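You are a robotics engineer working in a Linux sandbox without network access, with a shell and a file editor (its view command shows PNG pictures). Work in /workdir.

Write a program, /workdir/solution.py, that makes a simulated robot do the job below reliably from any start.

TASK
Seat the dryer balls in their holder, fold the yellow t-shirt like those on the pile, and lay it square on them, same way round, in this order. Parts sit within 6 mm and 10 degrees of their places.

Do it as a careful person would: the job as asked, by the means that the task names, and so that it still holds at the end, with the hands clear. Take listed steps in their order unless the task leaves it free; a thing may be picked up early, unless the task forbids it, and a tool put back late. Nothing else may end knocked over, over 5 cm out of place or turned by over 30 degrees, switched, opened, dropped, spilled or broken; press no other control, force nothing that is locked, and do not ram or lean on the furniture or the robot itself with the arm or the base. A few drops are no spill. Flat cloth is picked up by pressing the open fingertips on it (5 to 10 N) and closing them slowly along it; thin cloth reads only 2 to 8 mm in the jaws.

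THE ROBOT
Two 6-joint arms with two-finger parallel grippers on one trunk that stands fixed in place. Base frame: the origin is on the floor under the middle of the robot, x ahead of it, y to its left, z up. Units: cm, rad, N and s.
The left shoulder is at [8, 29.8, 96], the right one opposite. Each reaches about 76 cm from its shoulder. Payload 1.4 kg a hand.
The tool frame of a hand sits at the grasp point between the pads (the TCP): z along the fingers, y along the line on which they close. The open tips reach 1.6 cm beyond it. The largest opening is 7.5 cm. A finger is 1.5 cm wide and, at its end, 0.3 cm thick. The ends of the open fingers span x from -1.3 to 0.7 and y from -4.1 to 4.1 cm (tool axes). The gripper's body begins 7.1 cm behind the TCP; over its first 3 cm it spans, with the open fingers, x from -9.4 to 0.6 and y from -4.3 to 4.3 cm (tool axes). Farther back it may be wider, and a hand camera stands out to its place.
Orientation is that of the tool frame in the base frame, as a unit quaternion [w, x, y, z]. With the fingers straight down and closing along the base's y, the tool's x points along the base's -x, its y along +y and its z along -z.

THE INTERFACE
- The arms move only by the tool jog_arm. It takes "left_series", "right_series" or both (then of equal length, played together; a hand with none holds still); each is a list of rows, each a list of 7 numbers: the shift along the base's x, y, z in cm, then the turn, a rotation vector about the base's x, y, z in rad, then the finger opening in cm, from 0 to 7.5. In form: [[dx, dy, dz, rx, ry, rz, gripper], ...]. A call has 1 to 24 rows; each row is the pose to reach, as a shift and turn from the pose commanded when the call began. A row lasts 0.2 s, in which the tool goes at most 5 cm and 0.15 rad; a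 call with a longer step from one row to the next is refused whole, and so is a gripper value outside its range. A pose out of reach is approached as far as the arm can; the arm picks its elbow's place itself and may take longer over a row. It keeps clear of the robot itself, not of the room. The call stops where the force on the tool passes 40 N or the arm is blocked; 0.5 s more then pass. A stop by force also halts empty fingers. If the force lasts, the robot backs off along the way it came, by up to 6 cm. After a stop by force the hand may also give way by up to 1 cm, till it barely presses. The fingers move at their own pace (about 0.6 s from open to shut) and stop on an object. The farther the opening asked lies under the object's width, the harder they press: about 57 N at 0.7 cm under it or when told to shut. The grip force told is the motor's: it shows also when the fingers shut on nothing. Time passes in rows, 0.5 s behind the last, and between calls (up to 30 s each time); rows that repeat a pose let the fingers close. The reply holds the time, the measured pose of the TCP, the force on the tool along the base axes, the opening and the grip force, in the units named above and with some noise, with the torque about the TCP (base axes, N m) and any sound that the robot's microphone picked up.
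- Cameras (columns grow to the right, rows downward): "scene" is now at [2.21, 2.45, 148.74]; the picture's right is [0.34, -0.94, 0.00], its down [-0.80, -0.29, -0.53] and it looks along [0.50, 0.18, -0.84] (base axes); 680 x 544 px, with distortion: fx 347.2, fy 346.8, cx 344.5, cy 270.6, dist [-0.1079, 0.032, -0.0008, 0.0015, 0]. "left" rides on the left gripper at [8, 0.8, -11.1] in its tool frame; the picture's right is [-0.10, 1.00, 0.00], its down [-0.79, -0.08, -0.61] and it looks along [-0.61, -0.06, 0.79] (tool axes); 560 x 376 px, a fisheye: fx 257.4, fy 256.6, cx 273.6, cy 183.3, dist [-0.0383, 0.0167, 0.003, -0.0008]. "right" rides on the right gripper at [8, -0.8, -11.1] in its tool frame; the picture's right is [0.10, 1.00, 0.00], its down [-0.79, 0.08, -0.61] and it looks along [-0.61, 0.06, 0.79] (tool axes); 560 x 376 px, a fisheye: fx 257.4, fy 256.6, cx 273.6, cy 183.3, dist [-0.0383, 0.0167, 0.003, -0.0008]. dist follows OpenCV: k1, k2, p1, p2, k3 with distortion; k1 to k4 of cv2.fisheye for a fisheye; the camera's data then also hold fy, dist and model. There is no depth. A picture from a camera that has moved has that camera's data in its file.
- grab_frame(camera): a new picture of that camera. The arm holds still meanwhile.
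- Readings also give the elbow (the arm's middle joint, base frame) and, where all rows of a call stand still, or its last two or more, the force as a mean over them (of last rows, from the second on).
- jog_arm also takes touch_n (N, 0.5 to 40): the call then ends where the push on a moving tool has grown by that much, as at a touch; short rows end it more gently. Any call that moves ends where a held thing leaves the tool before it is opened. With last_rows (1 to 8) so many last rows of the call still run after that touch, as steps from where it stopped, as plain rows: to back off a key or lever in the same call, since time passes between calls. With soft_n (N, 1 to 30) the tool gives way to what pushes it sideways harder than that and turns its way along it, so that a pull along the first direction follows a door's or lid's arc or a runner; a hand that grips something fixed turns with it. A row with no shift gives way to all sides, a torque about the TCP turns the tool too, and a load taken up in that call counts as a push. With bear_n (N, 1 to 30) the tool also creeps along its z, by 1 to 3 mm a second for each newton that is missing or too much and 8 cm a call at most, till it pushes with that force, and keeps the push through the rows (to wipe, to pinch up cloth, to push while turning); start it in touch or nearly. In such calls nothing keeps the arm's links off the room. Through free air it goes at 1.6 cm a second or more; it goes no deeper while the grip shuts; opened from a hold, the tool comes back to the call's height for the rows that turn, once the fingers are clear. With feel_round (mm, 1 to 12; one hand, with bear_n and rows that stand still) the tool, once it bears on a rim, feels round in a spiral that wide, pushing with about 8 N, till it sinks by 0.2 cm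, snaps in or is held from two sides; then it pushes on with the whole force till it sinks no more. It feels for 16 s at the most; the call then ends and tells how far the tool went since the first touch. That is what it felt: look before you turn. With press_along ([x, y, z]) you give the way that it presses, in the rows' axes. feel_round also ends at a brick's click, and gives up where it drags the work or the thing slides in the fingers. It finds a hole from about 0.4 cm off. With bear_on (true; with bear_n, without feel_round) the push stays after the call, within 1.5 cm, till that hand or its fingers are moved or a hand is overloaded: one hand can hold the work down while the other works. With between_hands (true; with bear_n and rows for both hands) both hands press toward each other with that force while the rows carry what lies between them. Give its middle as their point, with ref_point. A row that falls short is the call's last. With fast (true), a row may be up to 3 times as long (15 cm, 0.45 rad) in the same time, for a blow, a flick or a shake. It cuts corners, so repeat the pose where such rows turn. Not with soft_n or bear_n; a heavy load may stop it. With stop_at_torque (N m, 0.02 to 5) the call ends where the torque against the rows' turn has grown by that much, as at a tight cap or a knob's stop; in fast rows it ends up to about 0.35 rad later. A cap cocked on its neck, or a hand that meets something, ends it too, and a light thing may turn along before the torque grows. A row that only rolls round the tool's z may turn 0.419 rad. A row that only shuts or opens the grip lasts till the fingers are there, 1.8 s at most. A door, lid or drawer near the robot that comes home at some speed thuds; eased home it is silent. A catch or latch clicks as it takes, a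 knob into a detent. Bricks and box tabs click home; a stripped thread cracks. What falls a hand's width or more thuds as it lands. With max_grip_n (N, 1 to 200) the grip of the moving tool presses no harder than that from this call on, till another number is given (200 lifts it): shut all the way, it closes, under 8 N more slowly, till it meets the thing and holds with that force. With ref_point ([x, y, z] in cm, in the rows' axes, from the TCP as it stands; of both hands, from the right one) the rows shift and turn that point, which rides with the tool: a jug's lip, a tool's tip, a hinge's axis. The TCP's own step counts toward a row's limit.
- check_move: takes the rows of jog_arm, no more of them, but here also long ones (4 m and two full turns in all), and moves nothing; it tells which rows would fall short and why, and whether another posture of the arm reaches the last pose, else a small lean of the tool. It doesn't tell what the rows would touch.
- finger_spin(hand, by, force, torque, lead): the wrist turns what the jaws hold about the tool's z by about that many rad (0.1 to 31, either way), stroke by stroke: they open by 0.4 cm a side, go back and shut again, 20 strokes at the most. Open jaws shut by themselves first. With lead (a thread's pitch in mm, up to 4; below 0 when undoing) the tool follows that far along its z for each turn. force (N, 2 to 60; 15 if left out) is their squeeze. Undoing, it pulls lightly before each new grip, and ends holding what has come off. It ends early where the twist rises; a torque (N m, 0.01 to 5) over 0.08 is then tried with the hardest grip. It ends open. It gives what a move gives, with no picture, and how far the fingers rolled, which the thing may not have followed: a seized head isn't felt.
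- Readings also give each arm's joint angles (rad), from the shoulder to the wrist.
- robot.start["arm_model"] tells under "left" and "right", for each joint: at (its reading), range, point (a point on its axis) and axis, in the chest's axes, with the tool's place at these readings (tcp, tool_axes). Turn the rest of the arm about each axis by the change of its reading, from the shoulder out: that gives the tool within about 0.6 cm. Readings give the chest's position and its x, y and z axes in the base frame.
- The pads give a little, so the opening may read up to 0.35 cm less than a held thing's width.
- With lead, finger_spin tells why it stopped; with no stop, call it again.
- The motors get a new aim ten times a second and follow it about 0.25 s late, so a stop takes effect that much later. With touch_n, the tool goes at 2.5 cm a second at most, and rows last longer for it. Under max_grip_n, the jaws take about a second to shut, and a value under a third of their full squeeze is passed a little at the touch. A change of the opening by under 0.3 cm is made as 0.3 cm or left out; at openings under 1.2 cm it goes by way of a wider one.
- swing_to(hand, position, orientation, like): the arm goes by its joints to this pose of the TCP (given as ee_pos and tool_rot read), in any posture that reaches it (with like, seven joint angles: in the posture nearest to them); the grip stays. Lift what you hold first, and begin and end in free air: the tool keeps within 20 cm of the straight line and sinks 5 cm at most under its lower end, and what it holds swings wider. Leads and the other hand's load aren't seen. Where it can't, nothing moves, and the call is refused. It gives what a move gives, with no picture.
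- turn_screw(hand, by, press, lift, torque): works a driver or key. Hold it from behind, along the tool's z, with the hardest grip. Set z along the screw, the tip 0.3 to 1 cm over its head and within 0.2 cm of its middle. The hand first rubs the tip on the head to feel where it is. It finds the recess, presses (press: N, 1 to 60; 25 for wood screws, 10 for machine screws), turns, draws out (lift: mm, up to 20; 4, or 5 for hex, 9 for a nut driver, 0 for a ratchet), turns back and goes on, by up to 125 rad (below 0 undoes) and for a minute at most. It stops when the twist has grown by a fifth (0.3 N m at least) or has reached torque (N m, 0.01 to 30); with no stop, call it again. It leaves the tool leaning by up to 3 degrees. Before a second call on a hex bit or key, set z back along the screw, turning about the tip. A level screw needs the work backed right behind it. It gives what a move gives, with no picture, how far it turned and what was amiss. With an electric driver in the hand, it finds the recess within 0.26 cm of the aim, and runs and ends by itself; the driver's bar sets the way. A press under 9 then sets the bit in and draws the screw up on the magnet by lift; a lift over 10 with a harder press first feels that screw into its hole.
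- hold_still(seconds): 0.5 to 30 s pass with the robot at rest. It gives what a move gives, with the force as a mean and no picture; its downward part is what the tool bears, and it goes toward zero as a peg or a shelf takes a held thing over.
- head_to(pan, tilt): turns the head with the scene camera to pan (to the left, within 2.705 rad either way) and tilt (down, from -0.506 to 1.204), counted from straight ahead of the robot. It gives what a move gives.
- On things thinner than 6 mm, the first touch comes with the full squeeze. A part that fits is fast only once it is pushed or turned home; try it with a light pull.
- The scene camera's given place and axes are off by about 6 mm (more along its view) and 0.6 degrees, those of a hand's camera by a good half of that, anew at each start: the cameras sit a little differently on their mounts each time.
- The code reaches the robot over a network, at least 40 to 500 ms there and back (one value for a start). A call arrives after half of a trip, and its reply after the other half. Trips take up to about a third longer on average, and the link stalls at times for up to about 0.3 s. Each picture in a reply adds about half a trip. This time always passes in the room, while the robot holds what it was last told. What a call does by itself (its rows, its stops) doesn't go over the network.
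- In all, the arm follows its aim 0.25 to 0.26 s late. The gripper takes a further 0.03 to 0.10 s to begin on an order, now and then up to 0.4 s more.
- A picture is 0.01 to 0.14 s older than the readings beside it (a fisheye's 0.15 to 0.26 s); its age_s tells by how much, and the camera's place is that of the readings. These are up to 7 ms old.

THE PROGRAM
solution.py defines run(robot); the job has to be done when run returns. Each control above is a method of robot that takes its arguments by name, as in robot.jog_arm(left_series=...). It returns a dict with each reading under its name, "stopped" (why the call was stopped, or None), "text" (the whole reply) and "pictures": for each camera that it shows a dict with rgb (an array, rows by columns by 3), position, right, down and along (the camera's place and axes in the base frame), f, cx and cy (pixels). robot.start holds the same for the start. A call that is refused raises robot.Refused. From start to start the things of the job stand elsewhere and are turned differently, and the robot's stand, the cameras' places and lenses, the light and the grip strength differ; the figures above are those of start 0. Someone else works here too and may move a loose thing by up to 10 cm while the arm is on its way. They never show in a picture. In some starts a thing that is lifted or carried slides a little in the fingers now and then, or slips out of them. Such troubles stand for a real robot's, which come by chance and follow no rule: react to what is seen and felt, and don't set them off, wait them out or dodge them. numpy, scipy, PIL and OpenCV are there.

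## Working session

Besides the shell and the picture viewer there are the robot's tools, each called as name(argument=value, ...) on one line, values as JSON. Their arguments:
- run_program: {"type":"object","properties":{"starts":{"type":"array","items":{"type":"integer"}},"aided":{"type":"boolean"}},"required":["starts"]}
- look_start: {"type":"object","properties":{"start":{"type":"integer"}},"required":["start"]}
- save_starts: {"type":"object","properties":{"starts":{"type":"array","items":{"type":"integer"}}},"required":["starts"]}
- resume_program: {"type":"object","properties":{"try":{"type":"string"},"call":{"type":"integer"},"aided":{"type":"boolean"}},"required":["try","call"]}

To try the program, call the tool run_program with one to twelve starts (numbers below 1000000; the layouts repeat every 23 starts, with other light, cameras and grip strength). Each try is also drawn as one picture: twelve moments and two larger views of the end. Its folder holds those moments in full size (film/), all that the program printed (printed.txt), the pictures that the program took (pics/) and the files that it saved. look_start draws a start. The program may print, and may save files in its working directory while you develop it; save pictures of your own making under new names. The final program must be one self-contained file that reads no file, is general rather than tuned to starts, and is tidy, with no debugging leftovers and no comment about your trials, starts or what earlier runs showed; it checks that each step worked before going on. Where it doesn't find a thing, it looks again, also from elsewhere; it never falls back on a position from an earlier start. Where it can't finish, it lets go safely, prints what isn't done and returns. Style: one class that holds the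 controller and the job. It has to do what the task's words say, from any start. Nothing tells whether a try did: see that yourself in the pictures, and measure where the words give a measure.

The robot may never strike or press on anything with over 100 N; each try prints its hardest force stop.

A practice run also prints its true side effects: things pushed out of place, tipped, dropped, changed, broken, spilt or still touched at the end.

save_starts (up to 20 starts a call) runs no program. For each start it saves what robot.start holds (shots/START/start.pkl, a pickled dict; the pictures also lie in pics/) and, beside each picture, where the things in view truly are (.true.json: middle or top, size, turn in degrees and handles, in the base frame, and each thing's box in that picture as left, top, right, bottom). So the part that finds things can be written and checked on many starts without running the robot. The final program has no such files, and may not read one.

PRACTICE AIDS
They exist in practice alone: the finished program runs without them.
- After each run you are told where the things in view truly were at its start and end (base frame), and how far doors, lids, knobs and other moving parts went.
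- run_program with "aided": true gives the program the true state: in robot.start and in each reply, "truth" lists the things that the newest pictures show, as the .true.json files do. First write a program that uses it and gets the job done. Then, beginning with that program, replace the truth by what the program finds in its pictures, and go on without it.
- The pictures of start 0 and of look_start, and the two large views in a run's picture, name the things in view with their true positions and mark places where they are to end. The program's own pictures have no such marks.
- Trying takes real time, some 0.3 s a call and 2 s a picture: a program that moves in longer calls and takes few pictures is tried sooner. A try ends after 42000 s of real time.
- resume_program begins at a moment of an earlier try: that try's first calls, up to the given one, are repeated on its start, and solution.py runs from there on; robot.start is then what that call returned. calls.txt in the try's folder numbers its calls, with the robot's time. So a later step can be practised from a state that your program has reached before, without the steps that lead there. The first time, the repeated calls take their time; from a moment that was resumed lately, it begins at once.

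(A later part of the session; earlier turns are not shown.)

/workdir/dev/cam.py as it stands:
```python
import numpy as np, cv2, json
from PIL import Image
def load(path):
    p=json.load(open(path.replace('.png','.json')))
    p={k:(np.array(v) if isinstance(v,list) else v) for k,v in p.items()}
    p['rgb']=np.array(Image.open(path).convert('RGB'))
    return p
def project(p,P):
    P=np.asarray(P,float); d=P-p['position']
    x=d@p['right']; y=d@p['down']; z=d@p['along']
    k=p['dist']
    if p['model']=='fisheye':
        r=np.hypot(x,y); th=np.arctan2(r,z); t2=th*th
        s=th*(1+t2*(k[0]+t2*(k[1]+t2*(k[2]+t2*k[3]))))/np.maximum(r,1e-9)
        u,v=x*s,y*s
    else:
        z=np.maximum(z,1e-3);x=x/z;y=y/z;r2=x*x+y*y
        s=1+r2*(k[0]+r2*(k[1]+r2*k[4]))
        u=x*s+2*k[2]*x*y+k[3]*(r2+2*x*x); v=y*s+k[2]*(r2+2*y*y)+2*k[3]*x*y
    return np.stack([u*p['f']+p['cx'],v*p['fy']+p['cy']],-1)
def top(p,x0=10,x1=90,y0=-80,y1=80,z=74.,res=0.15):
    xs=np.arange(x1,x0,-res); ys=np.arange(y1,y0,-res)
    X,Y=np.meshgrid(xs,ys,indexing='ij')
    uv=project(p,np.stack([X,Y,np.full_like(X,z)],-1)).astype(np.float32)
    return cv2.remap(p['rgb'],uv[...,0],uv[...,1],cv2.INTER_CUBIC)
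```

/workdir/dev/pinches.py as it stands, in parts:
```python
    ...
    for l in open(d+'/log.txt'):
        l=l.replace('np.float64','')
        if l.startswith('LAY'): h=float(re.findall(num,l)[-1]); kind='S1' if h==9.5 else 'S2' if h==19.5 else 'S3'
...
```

run_program(starts=[437,438,439,441,442,445,446,449,452,453,456,459], aided=true)

```text
start 437: the program ran to its end; ended at 314 s after 151 calls; force stops 0; side effects: none; picture: runs/046_start437/film.png
truly, at the start (base frame, cm): ball holder middle [43.7, 38.6, 75.0], turned -175.0 degrees; dryer ball middle [56.1, 23.4, 76.3], turned 77.0 degrees; dryer ball middle [56.7, 31.7, 76.3], turned 122.0 degrees; dryer ball middle [39.9, -7.6, 76.3], turned 85.0 degrees; yellow t-shirt middle [54.4, -0.3, 76.4], its own corners (two of the hem, then the upper outer ends) [[53.0, 2.1, 74.2], [49.4, 7.1, 74.3], [51.6, 7.7, 74.4], [59.3, -5.5, 74.1]], the middle of its top edge [56.6, 11.5, 74.2], 26% lying open; folded red t-shirt middle [59.0, -22.0, 77.0], turned -113.0 degrees; folded teal t-shirt middle [58.9, -22.9, 75.0], turned -116.0 degrees
truly, at the end (base frame, cm): ball holder middle [43.7, 38.6, 75.0], turned -175.0 degrees; dryer ball middle [43.1, 44.9, 76.9], turned 160.0 degrees; dryer ball middle [44.2, 32.5, 76.9], turned 68.0 degrees; dryer ball middle [44.0, 38.4, 76.9], turned -167.0 degrees; yellow t-shirt middle [57.2, -22.6, 79.2], its own corners (two of the hem, then the upper outer ends) [[65.3, -23.0, 78.9], [61.5, -27.8, 79.1], [60.7, -21.8, 79.5], [63.1, -13.4, 78.2]], the middle of its top edge [66.0, -26.7, 78.2], 30% lying open
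Done.

start 438: the program ran to its end; ended at 351 s after 179 calls; force stops 0; side effects: none; picture: runs/046_start438/film.png
truly, at the start (base frame, cm): ball holder middle [52.7, 18.2, 75.0], turned -144.0 degrees; dryer ball middle [51.1, -11.4, 76.3], turned -2.0 degrees; dryer ball middle [35.4, -5.5, 76.3], turned -89.0 degrees; dryer ball middle [41.3, -13.4, 76.3], turned -111.0 degrees; yellow t-shirt middle [52.0, -30.7, 76.4], its own corners (two of the hem, then the upper outer ends) [[49.7, -29.1, 74.2], [44.4, -26.0, 74.3], [46.2, -24.6, 74.4], [58.6, -33.5, 74.1]], the middle of its top edge [49.2, -19.0, 74.2], 26% lying open
truly, at the end (base frame, cm): ball holder middle [52.7, 18.2, 75.0], turned -144.0 degrees; dryer ball middle [49.2, 23.3, 76.9], turned -91.0 degrees; dryer ball middle [56.9, 13.1, 77.0], turned -58.0 degrees; dryer ball middle [52.6, 18.5, 76.9], turned -77.0 degrees; yellow t-shirt middle [48.3, -67.8, 79.3], its own corners (two of the hem, then the upper outer ends) [[51.4, -59.3, 79.0], [58.3, -66.9, 78.9], [54.1, -74.2, 80.8], [52.1, -64.5, 79.3]], the middle of its top edge [56.5, -62.8, 78.6], 29% lying open
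Done.

start 439: the program ran to its end; ended at 436 s after 224 calls; force stops 1, the hardest at 40 N; side effects: none; picture: runs/046_start439/film.png
truly, at the start (base frame, cm): ball holder middle [49.6, 23.3, 75.0], turned -36.0 degrees; dryer ball middle [50.0, -5.3, 76.3], turned 62.0 degrees; dryer ball middle [37.8, 4.1, 76.3], turned 170.0 degrees; dryer ball middle [41.6, -15.1, 76.3], turned 166.0 degrees; yellow t-shirt middle [57.6, -24.0, 76.4], its own corners (two of the hem, then the upper outer ends) [[56.2, -21.6, 74.2], [52.6, -16.6, 74.3], [54.8, -16.0, 74.4], [62.5, -29.3, 74.1]], the middle of its top edge [60.0, -12.3, 74.2], 26% lying open
truly, at the end (base frame, cm): ball holder middle [49.6, 23.3, 75.0], turned -36.0 degrees; dryer ball middle [50.0, 23.2, 76.9], turned 135.0 degrees; dryer ball middle [53.6, 28.6, 76.9], turned -132.0 degrees; dryer ball middle [46.3, 18.2, 76.9], turned -116.0 degrees; yellow t-shirt middle [60.6, -56.8, 79.4], its own corners (two of the hem, then the upper outer ends) [[67.6, -59.1, 78.9], [65.1, -64.9, 79.3], [59.7, -66.4, 77.8], [65.8, -56.5, 78.9]], the middle of its top edge [68.9, -59.6, 78.7], 26% lying open
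Not done: lay it on the pile; the t-shirt does not lie square on the pile.

start 441: the program ran to its end; ended at 352 s after 177 calls; force stops 0; side effects: none; picture: runs/046_start441/film.png
truly, at the start (base frame, cm): ball holder middle [47.6, 15.2, 75.0], turned 102.0 degrees; dryer ball middle [42.4, 30.0, 76.3], turned -83.0 degrees; dryer ball middle [28.1, -3.8, 76.3], turned 72.0 degrees; dryer ball middle [45.6, -28.6, 76.3], turned 142.0 degrees; yellow t-shirt middle [42.8, -9.7, 76.4], its own corners (two of the hem, then the upper outer ends) [[41.2, -7.5, 74.2], [37.0, -2.9, 74.3], [39.2, -2.0, 74.4], [48.3, -14.3, 74.1]], the middle of its top edge [43.8, 2.3, 74.2], 26% lying open
truly, at the end (base frame, cm): ball holder middle [47.6, 15.2, 75.0], turned 102.0 degrees; dryer ball middle [47.1, 15.2, 77.0], turned -108.0 degrees; dryer ball middle [53.6, 16.9, 77.0], turned 110.0 degrees; dryer ball middle [41.5, 13.7, 76.9], turned -140.0 degrees; yellow t-shirt middle [49.4, -56.5, 79.4], its own corners (two of the hem, then the upper outer ends) [[53.1, -47.8, 80.0], [59.8, -59.0, 78.7], [59.6, -61.2, 79.2], [52.2, -57.5, 79.6]], the middle of its top edge [55.9, -50.2, 79.0], 29% lying open
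Done.

start 442: the program ran to its end; ended at 357 s after 179 calls; force stops 0; side effects: none; picture: runs/046_start442/film.png
truly, at the start (base frame, cm): ball holder middle [57.2, 24.7, 75.0], turned 96.0 degrees; dryer ball middle [46.7, 12.0, 76.3], turned -124.0 degrees; dryer ball middle [53.5, 2.8, 76.3], turned -140.0 degrees; dryer ball middle [36.4, -16.6, 76.3], turned 177.0 degrees; yellow t-shirt middle [56.3, -19.5, 76.4], its own corners (two of the hem, then the upper outer ends) [[54.3, -17.6, 74.2], [49.4, -13.8, 74.3], [51.4, -12.6, 74.4], [62.5, -23.2, 74.1]], the middle of its top edge [55.2, -7.6, 74.2], 26% lying open
truly, at the end (base frame, cm): ball holder middle [57.2, 24.7, 75.0], turned 96.0 degrees; dryer ball middle [63.2, 25.5, 77.0], turned -106.0 degrees; dryer ball middle [57.1, 24.8, 77.0], turned -111.0 degrees; dryer ball middle [50.9, 24.2, 76.9], turned -138.0 degrees; yellow t-shirt middle [60.6, -41.2, 79.3], its own corners (two of the hem, then the upper outer ends) [[68.0, -41.4, 79.0], [64.3, -46.0, 78.9], [65.9, -39.0, 79.0], [65.0, -44.5, 79.3]], the middle of its top edge [70.7, -44.0, 78.2], 28% lying open
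Done.

start 445: the program ran to its end; ended at 480 s after 207 calls; force stops 0; side effects: none; picture: runs/046_start445/film.png
truly, at the start (base frame, cm): ball holder middle [37.1, 14.8, 75.0], turned 179.0 degrees; dryer ball middle [55.8, 8.0, 76.3], turned -152.0 degrees; dryer ball middle [33.5, -13.9, 76.3], turned -160.0 degrees; dryer ball middle [34.8, -27.2, 76.3], turned 71.0 degrees; yellow t-shirt middle [51.3, -34.2, 76.4], its own corners (two of the hem, then the upper outer ends) [[49.9, -31.8, 74.2], [46.3, -26.8, 74.3], [48.5, -26.2, 74.4], [56.2, -39.4, 74.1]], the middle of its top edge [53.5, -22.4, 74.2], 26% lying open
truly, at the end (base frame, cm): ball holder middle [37.1, 14.8, 75.0], turned 179.0 degrees; dryer ball middle [37.2, 14.6, 77.0], turned -70.0 degrees; dryer ball middle [36.7, 8.0, 77.0], turned -140.0 degrees; dryer ball middle [37.2, 21.6, 77.0], turned 101.0 degrees; yellow t-shirt middle [40.8, -68.9, 79.5], its own corners (two of the hem, then the upper outer ends) [[43.3, -58.7, 79.8], [48.4, -71.5, 79.3], [40.2, -67.5, 78.6], [43.7, -65.4, 78.5]], the middle of its top edge [50.0, -71.4, 78.7], 29% lying open; folded red t-shirt middle [41.6, -67.1, 77.0], turned -95.0 degrees
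Done.

start 446: the program ran to its end; ended at 372 s after 182 calls; force stops 0; side effects: none; picture: runs/046_start446/film.png
truly, at the start (base frame, cm): ball holder middle [58.5, 21.0, 75.0], turned 5.0 degrees; dryer ball middle [47.0, 15.9, 76.3], turned 118.0 degrees; dryer ball middle [48.9, 35.6, 76.3], turned 88.0 degrees; dryer ball middle [45.0, 1.5, 76.3], turned 32.0 degrees; yellow t-shirt middle [60.2, -11.7, 76.4], its own corners (two of the hem, then the upper outer ends) [[59.0, -9.2, 74.2], [55.9, -3.9, 74.3], [58.1, -3.5, 74.4], [64.6, -17.4, 74.1]], the middle of its top edge [63.5, -0.2, 74.2], 26% lying open
truly, at the end (base frame, cm): ball holder middle [58.5, 21.0, 75.0], turned 5.0 degrees; dryer ball middle [59.3, 14.9, 77.0], turned 87.0 degrees; dryer ball middle [58.2, 21.0, 77.0], turned 35.0 degrees; dryer ball middle [57.6, 27.7, 77.0], turned 30.0 degrees; yellow t-shirt middle [55.9, -43.4, 79.1], its own corners (two of the hem, then the upper outer ends) [[64.0, -35.8, 79.1], [63.6, -43.2, 79.0], [58.0, -52.0, 74.1], [51.3, -40.1, 78.9]], the middle of its top edge [63.5, -37.8, 79.7], 31% lying open
Done.

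start 449: the program ran to its end; ended at 306 s after 151 calls; force stops 0; side effects: none; picture: runs/046_start449/film.png
truly, at the start (base frame, cm): ball holder middle [46.5, 8.5, 75.0], turned 100.0 degrees; dryer ball middle [33.1, -1.9, 76.3], turned 41.0 degrees; dryer ball middle [40.5, 19.6, 76.3], turned -43.0 degrees; dryer ball middle [35.0, -15.9, 76.3], turned 32.0 degrees; yellow t-shirt middle [48.1, -9.4, 76.4], its own corners (two of the hem, then the upper outer ends) [[46.3, -7.2, 74.2], [42.2, -2.7, 74.3], [44.2, -1.8, 74.4], [53.7, -13.9, 74.1]], the middle of its top edge [48.8, 2.6, 74.2], 26% lying open; folded red t-shirt middle [45.4, -40.3, 77.0], turned -66.0 degrees; folded teal t-shirt middle [46.1, -40.3, 75.0], turned -69.0 degrees
truly, at the end (base frame, cm): ball holder middle [46.5, 8.5, 75.0], turned 100.0 degrees; dryer ball middle [46.0, 8.5, 77.0], turned 74.0 degrees; dryer ball middle [53.2, 9.4, 77.1], turned -51.0 degrees; dryer ball middle [40.2, 7.4, 76.9], turned 96.0 degrees; yellow t-shirt middle [45.0, -42.0, 79.4], its own corners (two of the hem, then the upper outer ends) [[50.0, -35.9, 79.0], [51.5, -40.6, 79.6], [50.8, -47.7, 79.4], [48.5, -41.2, 79.5]], the middle of its top edge [54.2, -39.3, 78.2], 27% lying open; folded red t-shirt middle [45.4, -40.3, 77.0], turned -66.0 degrees; folded teal t-shirt middle [46.1, -40.3, 75.0], turned -69.0 degrees
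Done.

start 452: the program ran to its end; ended at 341 s after 178 calls; force stops 0; side effects: none; picture: runs/046_start452/film.png
truly, at the start (base frame, cm): ball holder middle [58.8, 23.4, 75.0], turned -92.0 degrees; dryer ball middle [37.5, -12.7, 76.3], turned -100.0 degrees; dryer ball middle [39.5, 27.3, 76.3], turned 62.0 degrees; dryer ball middle [42.8, -35.6, 76.3], turned 58.0 degrees; yellow t-shirt middle [56.5, -11.6, 76.4], its own corners (two of the hem, then the upper outer ends) [[54.1, -10.1, 74.2], [48.7, -7.1, 74.3], [50.4, -5.6, 74.4], [63.2, -14.2, 74.1]], the middle of its top edge [53.4, 0.0, 74.2], 26% lying open
truly, at the end (base frame, cm): ball holder middle [58.8, 23.4, 75.0], turned -92.0 degrees; dryer ball middle [59.3, 23.4, 77.0], turned -53.0 degrees; dryer ball middle [64.8, 23.2, 77.0], turned 80.0 degrees; dryer ball middle [52.9, 23.5, 76.9], turned 143.0 degrees; yellow t-shirt middle [60.2, -53.1, 79.4], its own corners (two of the hem, then the upper outer ends) [[68.1, -50.8, 79.0], [66.8, -59.8, 79.7], [63.3, -48.1, 78.9], [63.8, -51.6, 79.9]], the middle of its top edge [69.3, -50.4, 78.8], 26% lying open
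Done.

start 453: the program ran to its end; ended at 360 s after 153 calls; force stops 0; side effects: none; picture: runs/046_start453/film.png
truly, at the start (base frame, cm): ball holder middle [49.9, 32.3, 75.0], turned 148.0 degrees; dryer ball middle [36.7, 14.5, 76.3], turned 28.0 degrees; dryer ball middle [55.5, 12.7, 76.3], turned 153.0 degrees; dryer ball middle [40.9, -21.6, 76.3], turned 107.0 degrees; yellow t-shirt middle [42.9, -7.6, 76.4], its own corners (two of the hem, then the upper outer ends) [[41.5, -5.2, 74.2], [37.8, -0.2, 74.3], [40.0, 0.4, 74.4], [47.9, -12.8, 74.1]], the middle of its top edge [45.1, 4.2, 74.2], 26% lying open
truly, at the end (base frame, cm): ball holder middle [49.9, 32.3, 75.0], turned 148.0 degrees; dryer ball middle [52.9, 37.4, 77.1], turned 81.0 degrees; dryer ball middle [49.5, 32.1, 77.0], turned -166.0 degrees; dryer ball middle [46.6, 27.1, 76.9], turned -156.0 degrees; yellow t-shirt middle [46.7, -49.2, 79.4], its own corners (two of the hem, then the upper outer ends) [[54.1, -48.8, 78.8], [50.8, -54.8, 79.4], [51.5, -48.6, 78.8], [51.7, -48.1, 80.0]], the middle of its top edge [56.4, -51.9, 78.2], 28% lying open; folded red t-shirt middle [47.6, -49.8, 77.0], turned -115.0 degrees
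Done.

start 456: the program ran to its end; ended at 343 s after 152 calls; force stops 0; side effects: none; picture: runs/046_start456/film.png
truly, at the start (base frame, cm): ball holder middle [53.1, 37.9, 75.0], turned -44.0 degrees; dryer ball middle [56.9, 14.8, 76.3], turned -16.0 degrees; dryer ball middle [46.4, 11.8, 76.3], turned 180.0 degrees; dryer ball middle [41.2, -18.0, 76.3], turned 148.0 degrees; yellow t-shirt middle [53.9, -6.5, 76.4], its own corners (two of the hem, then the upper outer ends) [[52.3, -4.2, 74.2], [48.3, 0.5, 74.3], [50.5, 1.2, 74.4], [59.2, -11.4, 74.1]], the middle of its top edge [55.3, 5.4, 74.2], 26% lying open
truly, at the end (base frame, cm): ball holder middle [53.1, 37.9, 75.0], turned -44.0 degrees; dryer ball middle [52.9, 37.7, 76.9], turned 13.0 degrees; dryer ball middle [57.9, 42.6, 77.1], turned -142.0 degrees; dryer ball middle [48.7, 33.1, 76.9], turned -137.0 degrees; yellow t-shirt middle [55.4, -38.9, 79.2], its own corners (two of the hem, then the upper outer ends) [[62.6, -33.2, 79.5], [65.2, -40.5, 79.2], [58.0, -39.1, 79.0], [59.3, -41.0, 78.8]], the middle of its top edge [64.5, -36.8, 79.0], 28% lying open; folded red t-shirt middle [55.3, -37.8, 77.0], turned -75.0 degrees
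Done.

start 459: the program ran to its end; ended at 334 s after 168 calls; force stops 0; side effects: none; picture: runs/046_start459/film.png
truly, at the start (base frame, cm): ball holder middle [49.1, 23.6, 75.0], turned -161.0 degrees; dryer ball middle [41.5, 7.0, 76.3], turned 171.0 degrees; dryer ball middle [49.8, 2.8, 76.3], turned 119.0 degrees; dryer ball middle [38.7, -11.4, 76.3], turned -77.0 degrees; yellow t-shirt middle [56.1, -12.3, 76.4], its own corners (two of the hem, then the upper outer ends) [[54.3, -10.2, 74.2], [50.0, -5.8, 74.3], [52.1, -4.9, 74.4], [61.8, -16.7, 74.1]], the middle of its top edge [56.5, -0.3, 74.2], 26% lying open
truly, at the end (base frame, cm): ball holder middle [49.1, 23.6, 75.0], turned -161.0 degrees; dryer ball middle [51.4, 17.4, 76.9], turned 169.0 degrees; dryer ball middle [48.9, 23.5, 76.9], turned 116.0 degrees; dryer ball middle [46.6, 29.6, 77.0], turned -60.0 degrees; yellow t-shirt middle [49.6, -52.5, 79.3], its own corners (two of the hem, then the upper outer ends) [[56.2, -47.7, 79.0], [56.6, -53.7, 78.9], [53.9, -55.9, 78.9], [52.6, -50.0, 78.7]], the middle of its top edge [58.2, -48.3, 78.2], 28% lying open
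Done.
```

```bash
cd /workdir; S=380 C=6 D=32 P='[-1]' Z=79.5 python3 dev/ends.py 046; cp /tmp/a.png /tmp/b.png; S=300 C=4 python3 dev/packs.py 046; python3 dev/land.py 046 | cut -c1-250
```

```text
437 L0 ('57.6', '-21.', '-23.25') turn -34.27 bend 12 True 56
    est   -0.7,1. x1.2 -10d 19.6x17.8 | -0.5,0.5 x0.7 -0d 19.3x18.0 | -0.7,-1. x-0.2 -4d 19.3x19.7 | -0.7,-1. x-0.2 -4d 19.3x19.7
438 L1 ('48.4', '-66.7', '39.0') turn 36.28 bend 22 True 60
    est   1.7,2.5 x0.6 4d 19.6x20.9 | -0.6,1. x1.1 2d 19.4x20.6 | -0.9,0.9 x1.3 2d 20.0x20.6 | -0.9,0.9 x1.3 2d 20.0x20.6
439 L2 ('63.', '-54.7', '-7.5') turn -5.46 bend 2 False 73
    est   3.,-4.1 x-5.0 -41d 19.2x18.2 | 3.1,-4.8 x-5.6 -30d 19.2x17.7 | 3.4,-6. x-6.6 5d 19.3x14.8 | 3.2,-5.9 x-6.4 -6d 20.9x16.3 | -0.1,-2.1 x-1.4 -13d 20.4x16.4 | -1.3,-1.1 x0.1 -11d 20.5x17.9 | -1.3,-1.1 x0.1 -11d 20.5x17.9
441 L4 ('49.7', '-56.', '36.0') turn 41.32 bend 16 True 47
    est   1.5,-2.1 x-2.5 -4d 20.6x20.7 | 1.7,-2.2 x-2.8 0d 20.4x20.3 | 1.4,-2.4 x-2.7 1d 20.3x20.6 | 0.2,-0.2 x-0.3 0d 19.9x21.3 | 0.2,-0.2 x-0.3 0d 19.9x21.3
442 L5 ('62.2', '-40.6', '-18.75') turn -23.47 bend 10 True 68
    est   0.4,-0.4 x-0.6 -6d 21.0x15.7 | 0.2,-1.2 x-1.0 -4d 21.1x16.0 | 0.3,-1.2 x-1.1 -3d 21.0x15.8 | -0.2,-2. x-1.3 -7d 20.8x16.8 | -0.7,-1.5 x-0.6 -6d 21.4x16.8 | -0.7,-1.5 x-0.6 -6d 21.4x16.8
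445 L8 ('41.9', '-68.3', '-6.75') turn -5.28 bend 23 True 68
    est   0.2,-1.2 x-1.0 -1d 21.0x21.0 | 0.2,-1.2 x-1.0 -1d 21.0x20.8 | 0.2,-1.2 x-1.0 -1d 21.0x20.8
    true  [[ -8.5   6.4] [ -9.9  -9.1] [  7.7 -10.9] [  9.1   4.6]] neck [ 8.7 -3.6] c [-0.6 -1.9] top 4.0 0.29 dyaw 1.8
446 L9 ('56.4', '-41.9', '29.25') turn 35.09 bend 13 True 48
    est   0.1,-2.1 x-1.6 -9d 19.7x19.7 | 0.6,-2.3 x-2.1 -2d 18.8x19.8 | 0.4,-2.3 x-1.9 -3d 19.2x19.9 | -0.4,-1.5 x-0.8 -7d 19.8x20.0 | -0.4,-1.5 x-0.8 -7d 19.8x20.0
449 L12 ('45.9', '-40.8', '24.0') turn 16.91 bend 11 True 36
    est   -0.2,-1. x-0.6 -2d 19.9x19.0 | -0.3,-1. x-0.5 -2d 19.9x18.9 | -0.3,-1. x-0.5 -2d 19.9x18.9
    true  [[  9.3   5.3] [ -9.    7.5] [-10.2  -7.8] [  8.7  -9.5]] neck [ 8.4 -2.7] c [-1.1 -1.4] top 3.4 0.27 dyaw 0.0
452 L15 ('61.', '-54.1', '15.0') turn 11.49 bend 19 True 65
    est   3.,-1.5 x-3.2 -9d 21.0x16.4 | 2.5,-2.7 x-3.7 -0d 20.7x16.8 | 2.5,-3. x-3.9 -0d 20.5x17.4 | 0.4,0.1 x-0.2 -0d 20.8x18.0 | 0.4,0.1 x-0.2 -0d 20.8x18.0
453 L16 ('48.3', '-48.3', '-24.75') turn -25.62 bend 18 True 65
    est   0.4,1.5 x0.8 -3d 20.7x16.6 | -0.2,0.5 x0.5 0d 20.7x17.2 | -0.4,0.3 x0.5 1d 20.9x17.2 | -0.4,0.3 x0.5 1d 20.9x17.2
    true  [[ -9.6   7.8] [-10.1  -7.5] [  8.8  -7.4] [ 10.2   6.3]] neck [8.9 1.8] c [-1.1  0.2] top 3.4 0.28 dyaw -0.2
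456 L19 ('55.7', '-37.3', '16.5') turn 14.44 bend 13 True 48
    est   1.4,-0. x-1.0 -0d 20.3x17.6 | 0.8,-0.5 x-0.9 1d 20.2x17.8 | 0.7,-0.6 x-0.9 1d 20.7x18.1 | 0.7,-0.6 x-0.9 1d 20.7x18.1
    true  [[ 8.8  7.7] [-8.2  7.5] [-8.7 -8.9] [ 8.8 -9.6]] neck [ 9.1 -1.4] c [-0.2 -1.1] top 3.3 0.28 dyaw -1.5
459 L22 ('51.4', '-52.9', '19.5') turn 10.25 bend 18 True 56
    est   1.1,-1.2 x-1.6 -5d 20.2x17.9 | 0.9,-1.6 x-1.8 -1d 19.8x18.2 | 0.9,-1.7 x-1.8 -1d 19.9x18.3 | -0.3,-0.2 x0.1 3d 20.6x19.2 | -0.3,-0.2 x0.1 3d 20.6x19.2
```

View /tmp/b.png

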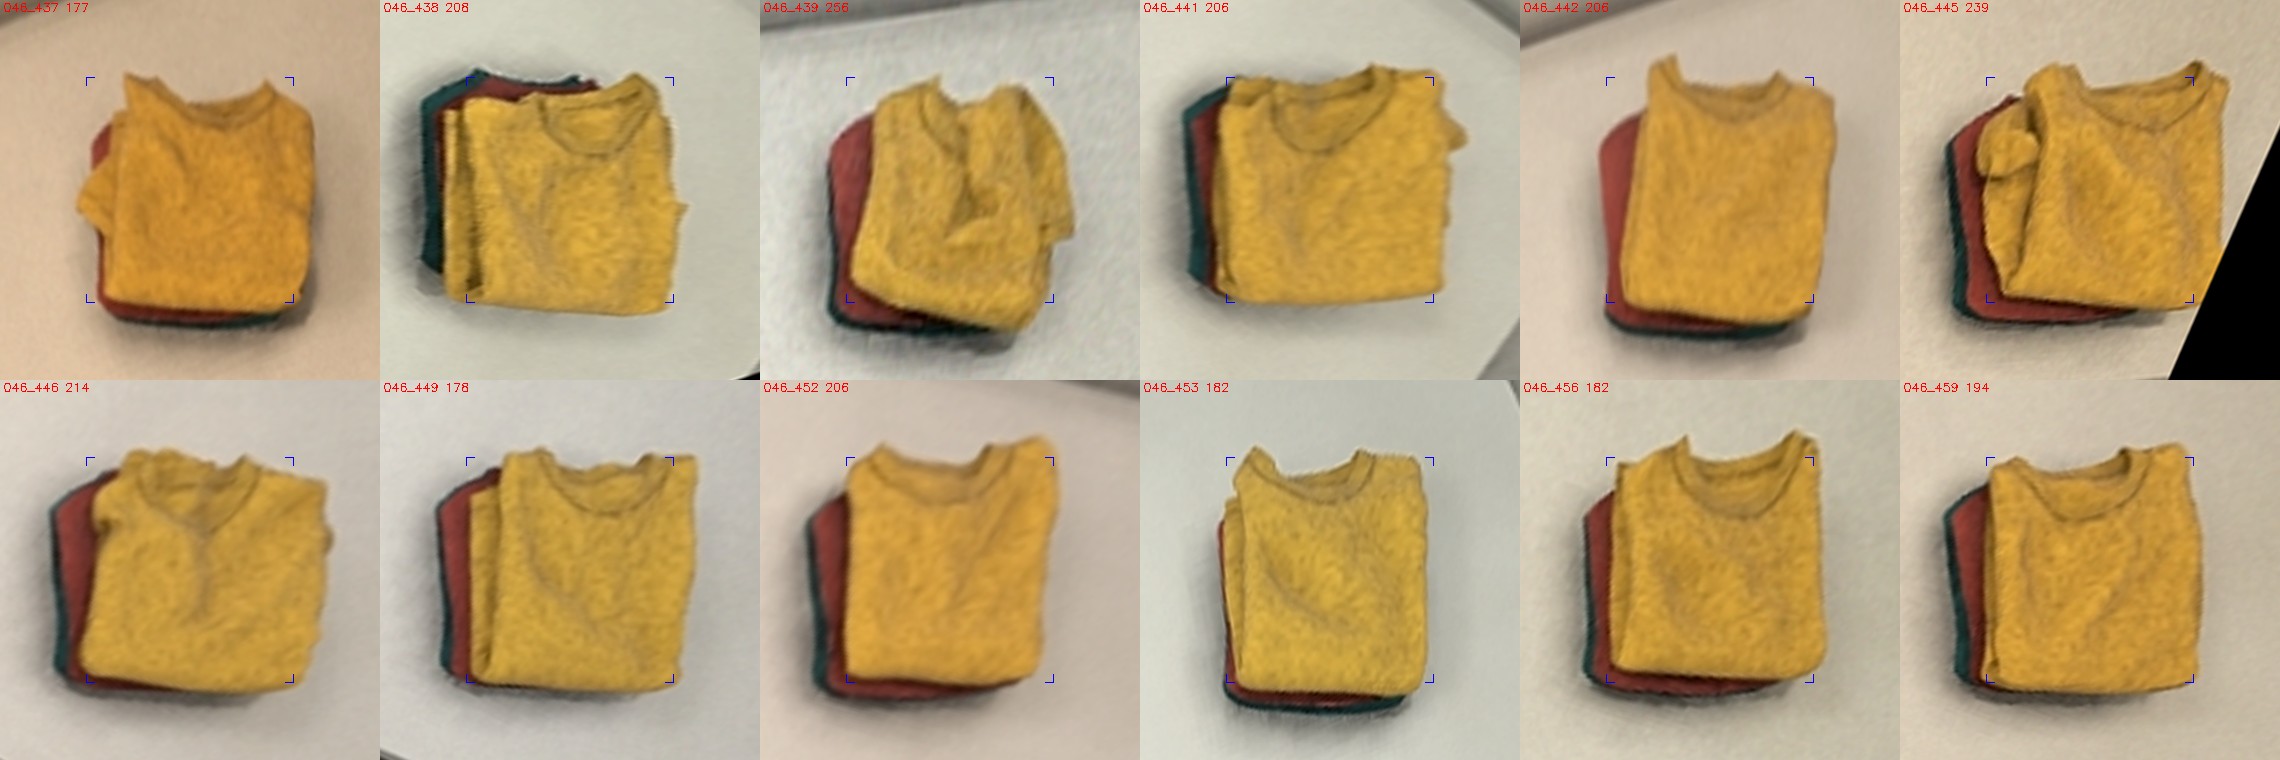

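View /tmp/a.png

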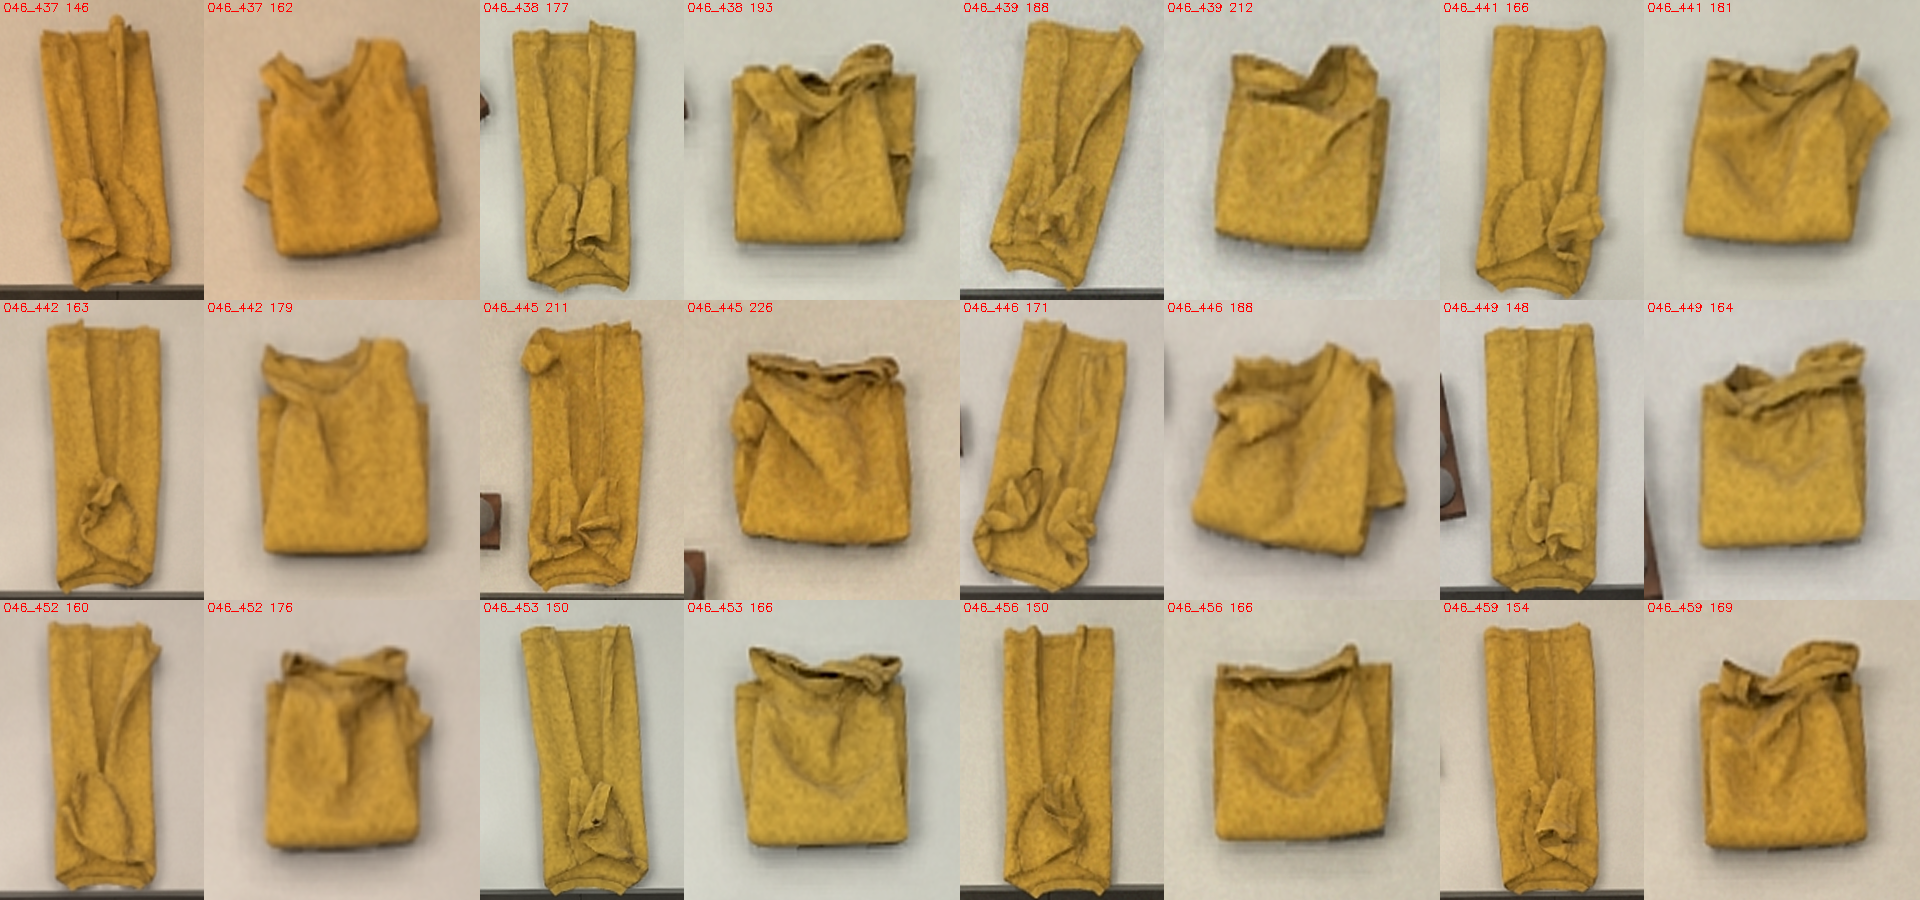

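```bash
cd /workdir; cat dev/sides.py | head -30; python3 dev/sides.py 046_start437 046_start441 046_start446 046_start438 046_start456; for s in 437 441 446 438 456; do echo == $s; grep -E '^SIDE|more|drawn|closed' runs/046_start$s/log.txt | awk '/^SIDE/{f=1} f' | head -24 | sed 's/array//g; s/np.float64//g' | tr -s ' ' | sed -E 's/([0-9]\.[0-9]{2})[0-9]+/\1/g' | cut -c1-150; done
```

```text
"""sides.py RUN_startS... : all scene pictures from the flat shirt to the strip"""
import sys,glob,os,re
sys.path.insert(0,'/workdir/dev')
from cam import *
S=int(os.environ.get('S',270)); D=float(os.environ.get('D',50)); C=int(os.environ.get('C',7)); rows=[]
for r in sys.argv[1:]:
    d=glob.glob(f'/workdir/runs/{r}*')[0]; log=open(d+'/log.txt').read()
    pre,post=log.split('SIDE',1); t0=float(re.findall(r'LOOK (\S+)',pre)[-1])
    o=re.findall(r'body \[ *(\S+) +(\S+?) *\]',pre)[-1]; x,y=float(o[0])-18,float(o[1])
    t1=float(re.findall(r'LOOK (\S+)',re.split('HALF|axis.*\n.*\nSLIDE',post)[0])[-1])
    ts=[float(l.split()[1]) for l in open(d+'/calls.txt') if 'grab_frame' in l]
    ps=sorted(p for p in glob.glob(d+'/pics/*.png') if not os.path.basename(p).startswith('000')); ts=ts[len(ts)-len(ps):]
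    ims=[]
    for t,p in zip(ts,ps):
        if 'scene' in p and t0-0.06<=t<=t1+1.2:
            im=top(load(p),x0=x-D/2,x1=x+D/2,y0=y-D/2,y1=y+D/2,res=D/S,z=74.5)[:S,:S].copy()
            cv2.putText(im,os.path.basename(d).replace('start','')+' '+os.path.basename(p)[:3],(3,11),0,0.38,(255,0,0),1); ims.append(im)
    ims=ims[:C]; rows.append(np.hstack(ims+[ims[0]*0]*(C-len(ims))))
Image.fromarray(np.vstack(rows)).save('/tmp/a.png')
== 437
SIDE right right 3.72 12.63 7.17 r 61.88
SIDE right left 27.0 20.66 1.14 r 55.2
 closed left 197.7 [ 41.1 -16.9 75.2] [-0.4, 2.5, 6.8] 0.4
 drawn True 199.9 [(([40.2, -8.8, 77.1]), 0.38, [0.8, -1.9, -0.8])]
 closed right 209.1 [65.4 -4.6 75.5] [-3.0, 0.0, 3.8] 0.4
 drawn True 211.5 [(([40.1, 2.5, 77.4]), 0.38, [-2.0, 0.3, 1.7]), (([64.4, 0.1, 77.2]), 0.4, [-0.5, -0.6, 0.9])]
 more {'right': (2.26), 'left': (0.97)} {'right': (7.8), 'left': (7.8)}
 drawn True 213.0 [(([39.9, 3.5, 77. ]), 0.38, [0.8, -1.2, 0.0]), (([64.3, 2.4, 77.2]), 0.4, [-4.5, -2.7, 0.9])]
 more {'right': (0.0), 'left': (0.59)} {'right': (7.8), 'left': (7.8)}
SIDE left left 1.66 11.99 7.49 r 59.91
SIDE left right 29.93 18.18 3.62 r 61.97
 closed right 231.2 [38.2 25.1 76. ] [-1.0, -0.8, 5.2] 0.35
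 drawn True 232.9 [(([38.2, 18.8, 78.1]), 0.34, [1.7, 2.7, -1.1])]
 closed left 242.4 [67.3 18.4 75.4] [-3.0, -0.5, 6.5] 0.24
 drawn True 244.9 [(([39.1, 10.3, 77.9]), 0.34, [0.4, 1.5, -0.7]), (([66.7, 14.5, 77. ]), 0.23, [-2.3, 0.5, 0.5])]
 more {'left': (0.62), 'right': (0.0)} {'left': (8.13), 'right': (7.60)}
 closed left 267.0 [33.7 10.2 74.7] [-0.6, 1.9, 8.7] 0.28
 closed right 267.0 [36.5 0.1 74.9] [-1.5, -1.4, 9.4] 0.56
 drawn True 269.1 [(([26.4, 10. , 81.6]), 0.26, [2.2, -0.6, -0.8]), (([29.1, -1.1, 81.3]), 0.37, [1.7, 1.4, -0.7])]
 drawn True 272.4 [(([57.2, 13.5, 77.8]), 0.26, [-3.1, -0.1, -0.5]), (([58.1, 1.3, 78.1]), 0.37, [2.8, 1.8, -0.9])]
 closed right 290.6 [48.1 0.6 75.2] [0.9, -0.1, 6.4] 0.48
 drawn True 301.0 [(([ 48.8, -24.6, 80. ]), 0.43, [2.7, 0.3, 1.1])]
 drawn True 303.6 [(([ 49.2, -27. , 80. ]), 0.42, [2.0, 1.1, -0.5])]
== 441
SIDE left left 1.54 13.12 6.68 r 58.77
SIDE left right 28.56 20.8 1.0 r 44.67
 closed right 193.9 [30.3 8.8 74.5] [0.8, -0.3, 5.7] 0.3
 drawn True 196.2 [(([30.1, 0.7, 76.8]), 0.29, [1.7, 1.1, -1.0])]
 closed left 205.9 [57.9 -1.5 75.6] [-2.2, -0.4, 5.8] 0.0
 closed left 214.6 [58.1 -1.9 75.4] [-0.7, 1.6, 9.1] 0.19
 drawn True 217.1 [(([ 30.9, -10.5, 77.1]), 0.29, [-0.4, 1.0, 1.3]), (([57.7, -7.8, 76.6]), 0.19, [-3.8, 2.2, 1.8])]
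 more {'left': (1.39), 'right': (0.82)} {'left': (7.8), 'right': (7.8)}
 drawn True 218.6 [(([ 30.8, -11.4, 76.9]), 0.29, [0.0, 1.0, -1.4]), (([57.6, -9.1, 76.8]), 0.19, [-1.9, 1.8, 0.4])]
 more {'left': (0.0), 'right': (0.44)} {'left': (7.8), 'right': (7.8)}
SIDE right right 1.35 12.07 7.57 r 54.92
SIDE right left 29.18 18.15 3.65 r 62.01
 closed left 256.4 [ 31.4 -30.1 76.5] [-0.5, 1.3, 4.2] 0.26
 drawn True 258.1 [(([ 30.9, -24.2, 78.1]), 0.26, [1.9, -3.2, -0.6])]
 closed right 268.1 [ 61.4 -21.1 75.2] [-2.3, -0.2, 6.3] 0.38
 drawn True 270.4 [(([ 31.2, -15.5, 77.9]), 0.26, [1.0, -2.6, -1.0]), (([ 60.4, -16.7, 76.6]), 0.38, [-1.8, -0.5, 1.6])]
 more {'right': (0.0), 'left': (0.74)} {'right': (6.6), 'left': (6.63)}
 closed left 289.1 [27.2 -2.7 75.3] [-1.3, 2.8, 9.7] 0.32
 closed right 289.1 [ 28. -11.5 74.9] [-1.6, -2.0, 14.2] 0.45
 drawn True 291.1 [(([26.1, -2.3, 81.5]), 0.3, [0.0, 0.5, -1.0]), (([ 25.5, -12.7, 81.2]), 0.43, [0.7, 0.9, -0.6])]
 drawn True 294.6 [(([54.4, -4.5, 77.8]), 0.3, [-0.1, 0.4, -0.2]), (([ 55.4, -15.6, 77.6]), 0.43, [-2.7, 0.0, 0.9])]
 closed right 318.3 [ 44. -14.9 74.8] [-1.8, 0.4, 7.0] 0.74
 drawn True 326.2 [(([ 48.2, -65.9, 80.8]), 0.7, [0.6, 1.1, 0.8])]
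 drawn True 329.1 [(([ 49.1, -65.9, 80.8]), 0.7, [-2.3, 2.9, 1.0])]
== 446
SIDE left left 3.9 12.75 7.05 r 61.74
SIDE left right 27.05 18.95 2.85 r 52.88
 closed right 191.9 [40.9 11.3 74.2] [0.3, -0.9, 8.1] 0.31
 drawn True 193.9 [(([40.4, 4.5, 76.4]), 0.31, [0.3, 1.2, -0.3])]
 closed left 204.1 [63.5 4.7 75.9] [-1.4, 0.9, 6.2] 0.22
 drawn True 206.7 [(([41.2, -5.1, 76.9]), 0.31, [0.2, 0.2, 1.0]), (([63.2, -0.6, 77.2]), 0.22, [-1.8, 0.9, 0.2])]
 more {'left': (4.0), 'right': (0.52)} {'left': (7.8), 'right': (7.8)}
 drawn True 208.6 [(([41.1, -5.6, 76.6]), 0.31, [-0.1, -0.5, 0.2]), (([63.4, -4.7, 77.4]), 0.22, [3.3, -2.1, -1.3])]
 more {'left': (0.05), 'right': (0.15)} {'left': (7.8), 'right': (7.8)}
SIDE right right 1.4 11.89 7.39 r 61.85
SIDE right left 28.13 18.58 3.22 r 61.97
 closed left 247.8 [ 39.2 -24.1 76.9] [-1.4, 1.1, 4.6] 0.39
 drawn True 249.8 [(([ 39. , -17.8, 78. ]), 0.39, [1.6, -2.6, -0.5])]
 closed right 262.3 [ 67.2 -14.8 74.1] [-1.4, 0.1, 4.9] 0.39
 drawn True 264.9 [(([39.1, -8.8, 77.7]), 0.39, [2.2, -1.7, -0.9]), (([ 66.1, -11.2, 76. ]), 0.39, [-3.1, -0.7, -0.4])]
 more {'right': (2.97), 'left': (0.58)} {'right': (6.84), 'left': (7.17)}
 drawn True 266.7 [(([38.9, -8.2, 77.6]), 0.39, [1.4, -1.8, 0.5]), (([65.9, -8.1, 76.1]), 0.39, [-4.2, -2.8, 0.9])]
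 more {'right': (0.0), 'left': (0.0)} {'right': (6.84), 'left': (7.17)}
 closed left 307.3 [42.3 6.3 75. ] [-1.3, 1.6, 7.5] 0.17
 closed right 307.3 [38.9 -5.7 73.9] [-2.1, -1.5, 9.9] 0.31
 drawn True 310.0 [(([29.6, 8.3, 81.6]), 0.17, [1.5, -1.6, 0.6]), (([27. , -4.7, 80.9]), 0.31, [1.5, 0.7, 0.9])]
 drawn True 313.7 [(([55.6, 3. , 78.1]), 0.17, [-3.8, 0.7, -0.5]), (([ 56.3, -11.2, 76.8]), 0.31, [-3.2, -0.7, 0.6])]
 closed right 333.4 [44.5 -8.8 74.1] [-0.4, 0.0, 6.9] 0.76
 drawn True 342.2 [(([ 52.6, -51.4, 80.3]), 0.7, [0.4, 0.8, -0.3])]
== 438
SIDE left left 3.21 12.36 7.44 r 62.01
SIDE left right 28.3 17.49 4.31 r 45.86
 closed right 219.1 [36.5 6.7 74.4] [-0.5, -1.1, 4.4] 0.35
 drawn True 221.3 [(([36.6, 1.8, 76.9]), 0.35, [1.3, 2.1, -0.6])]
 closed left 231.1 [62.1 -0.2 74.6] [-2.1, 0.3, 5.0] 0.19
 drawn True 233.5 [(([36.9, -6.4, 77. ]), 0.35, [0.4, 0.3, -0.4]), (([61.1, -3.9, 76.4]), 0.19, [-4.4, 2.9, 0.7])]
 more {'left': (3.01), 'right': (1.43)} {'left': (7.8), 'right': (7.8)}
 drawn True 234.9 [(([37. , -7.7, 76.8]), 0.35, [2.0, 0.6, -1.4]), (([61.3, -6.8, 76.4]), 0.19, [-4.9, 3.1, 1.0])]
 more {'left': (0.0), 'right': (0.64)} {'left': (7.8), 'right': (7.8)}
SIDE right right 1.26 11.47 6.97 r 60.97
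SIDE right left 29.07 18.5 3.3 r 61.88
 closed left 270.2 [ 38.5 -24.7 75.2] [-0.7, 0.4, 3.9] 0.38
 drawn True 272.1 [(([ 37.6, -17.6, 77.1]), 0.38, [2.1, -1.6, 0.1])]
 closed right 281.7 [ 68. -15.7 75.7] [-0.4, 0.0, 7.0] 0.26
 drawn True 284.1 [(([37.4, -8.7, 76.8]), 0.38, [1.3, -0.8, -0.1]), (([ 66.8, -11.4, 77.4]), 0.26, [-4.8, -2.5, 1.2])]
 more {'right': (4.0), 'left': (0.66)} {'right': (6.67), 'left': (6.6)}
 drawn True 285.7 [(([37.4, -7.8, 76.6]), 0.38, [-0.1, -0.7, -0.3]), (([66.9, -7.5, 77.5]), 0.26, [2.0, 1.1, -0.4])]
 more {'right': (0.99), 'left': (0.34)} {'right': (6.67), 'left': (6.6)}
 drawn True 286.7 [(([37.3, -7.6, 76.7]), 0.38, [0.3, -0.6, 0.0]), (([66.9, -6.5, 77.5]), 0.26, [-2.6, -1.3, 0.3])]
 closed left 305.0 [33.8 0.5 74.3] [0.2, 0.8, 6.6] 0.38
 closed right 305.0 [32.9 -9.2 75.1] [-0.7, -3.0, 12.1] 0.32
 drawn True 306.8 [(([27.4, 0.7, 81.4]), 0.38, [1.6, -1.9, -0.6]), (([ 26.6, -10.7, 81.5]), 0.32, [2.1, 0.8, -1.6])]
 drawn True 310.1 [(([54.4, 1.2, 77.9]), 0.38, [3.4, -2.2, 0.9]), (([ 57. , -10.5, 78. ]), 0.32, [-4.2, -0.1, 0.6])]
 closed right 332.7 [ 44.1 -11.4 75.1] [-0.1, 0.3, 5.7] 0.74
== 456
SIDE right right 1.78 12.65 7.15 r 62.09
SIDE right left 28.46 20.78 1.02 r 60.75
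 closed left 210.7 [ 39.7 -23.3 75.7] [-2.3, 4.0, 6.4] 0.24
 drawn True 213.1 [(([ 38.8, -14.3, 77.3]), 0.24, [1.9, -2.3, -1.3])]
 closed right 225.5 [ 66.2 -12.5 74.8] [-0.7, -0.6, 6.1] 0.35
 drawn True 228.2 [(([39.1, -3. , 77.4]), 0.24, [0.3, -0.3, 1.1]), (([65.1, -7.7, 75.9]), 0.35, [3.0, 0.6, -0.6])]
 more {'right': (0.91), 'left': (0.09)} {'right': (7.8), 'left': (7.8)}
 drawn True 230.0 [(([39. , -2.8, 77.3]), 0.24, [0.6, -1.8, -0.3]), (([65.5, -6.8, 76.8]), 0.35, [-3.1, -1.4, 0.7])]
 more {'right': (0.0), 'left': (0.0)} {'right': (7.8), 'left': (7.8)}
SIDE left left 2.7 12.59 7.21 r 61.61
SIDE left right 28.57 20.24 1.56 r 58.02
 closed right 251.0 [38. 19.5 75. ] [1.3, 3.2, 6.9] 0.27
 drawn True 253.6 [(([37.6, 11.5, 77.2]), 0.27, [0.9, 1.2, -0.3])]
 closed left 265.9 [65.3 10.8 74.8] [-1.8, 0.0, 5.2] 0.22
 drawn True 268.6 [(([38.5, 0.9, 77.3]), 0.27, [0.6, 0.4, 0.4]), (([64.7, 6.2, 76.8]), 0.22, [-2.0, 1.1, 0.9])]
 more {'left': (3.42), 'right': (0.48)} {'left': (7.32), 'right': (8.40)}
 drawn True 271.1 [(([38.4, 0.4, 77.1]), 0.27, [0.7, 1.3, 0.3]), (([65. , 3. , 76.3]), 0.22, [1.0, -0.8, -0.4])]
 more {'left': (0.0), 'right': (0.09)} {'left': (7.32), 'right': (8.40)}
 closed left 293.4 [35. 4. 74.7] [-0.3, 0.7, 11.2] 0.38
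 closed right 293.4 [32.1 -7.1 74.3] [-3.3, -3.3, 12.5] 0.46
 drawn True 296.6 [(([25.9, 4.3, 81.2]), 0.38, [1.9, -0.5, -0.1]), (([24.2, -7. , 81.2]), 0.38, [1.3, 1.7, -0.9])]
 drawn True 300.8 [(([53.6, 5.2, 77.5]), 0.38, [-2.4, 1.2, 0.5]), (([55.8, -7.2, 77.5]), 0.38, [-3.8, -0.8, 0.0])]
 closed right 322.6 [44.1 -6.9 74.7] [0.6, -0.3, 7.0] 0.73
 drawn True 332.1 [(([ 51.4, -46.5, 80.4]), 0.65, [-1.5, 0.4, -0.1])]
```

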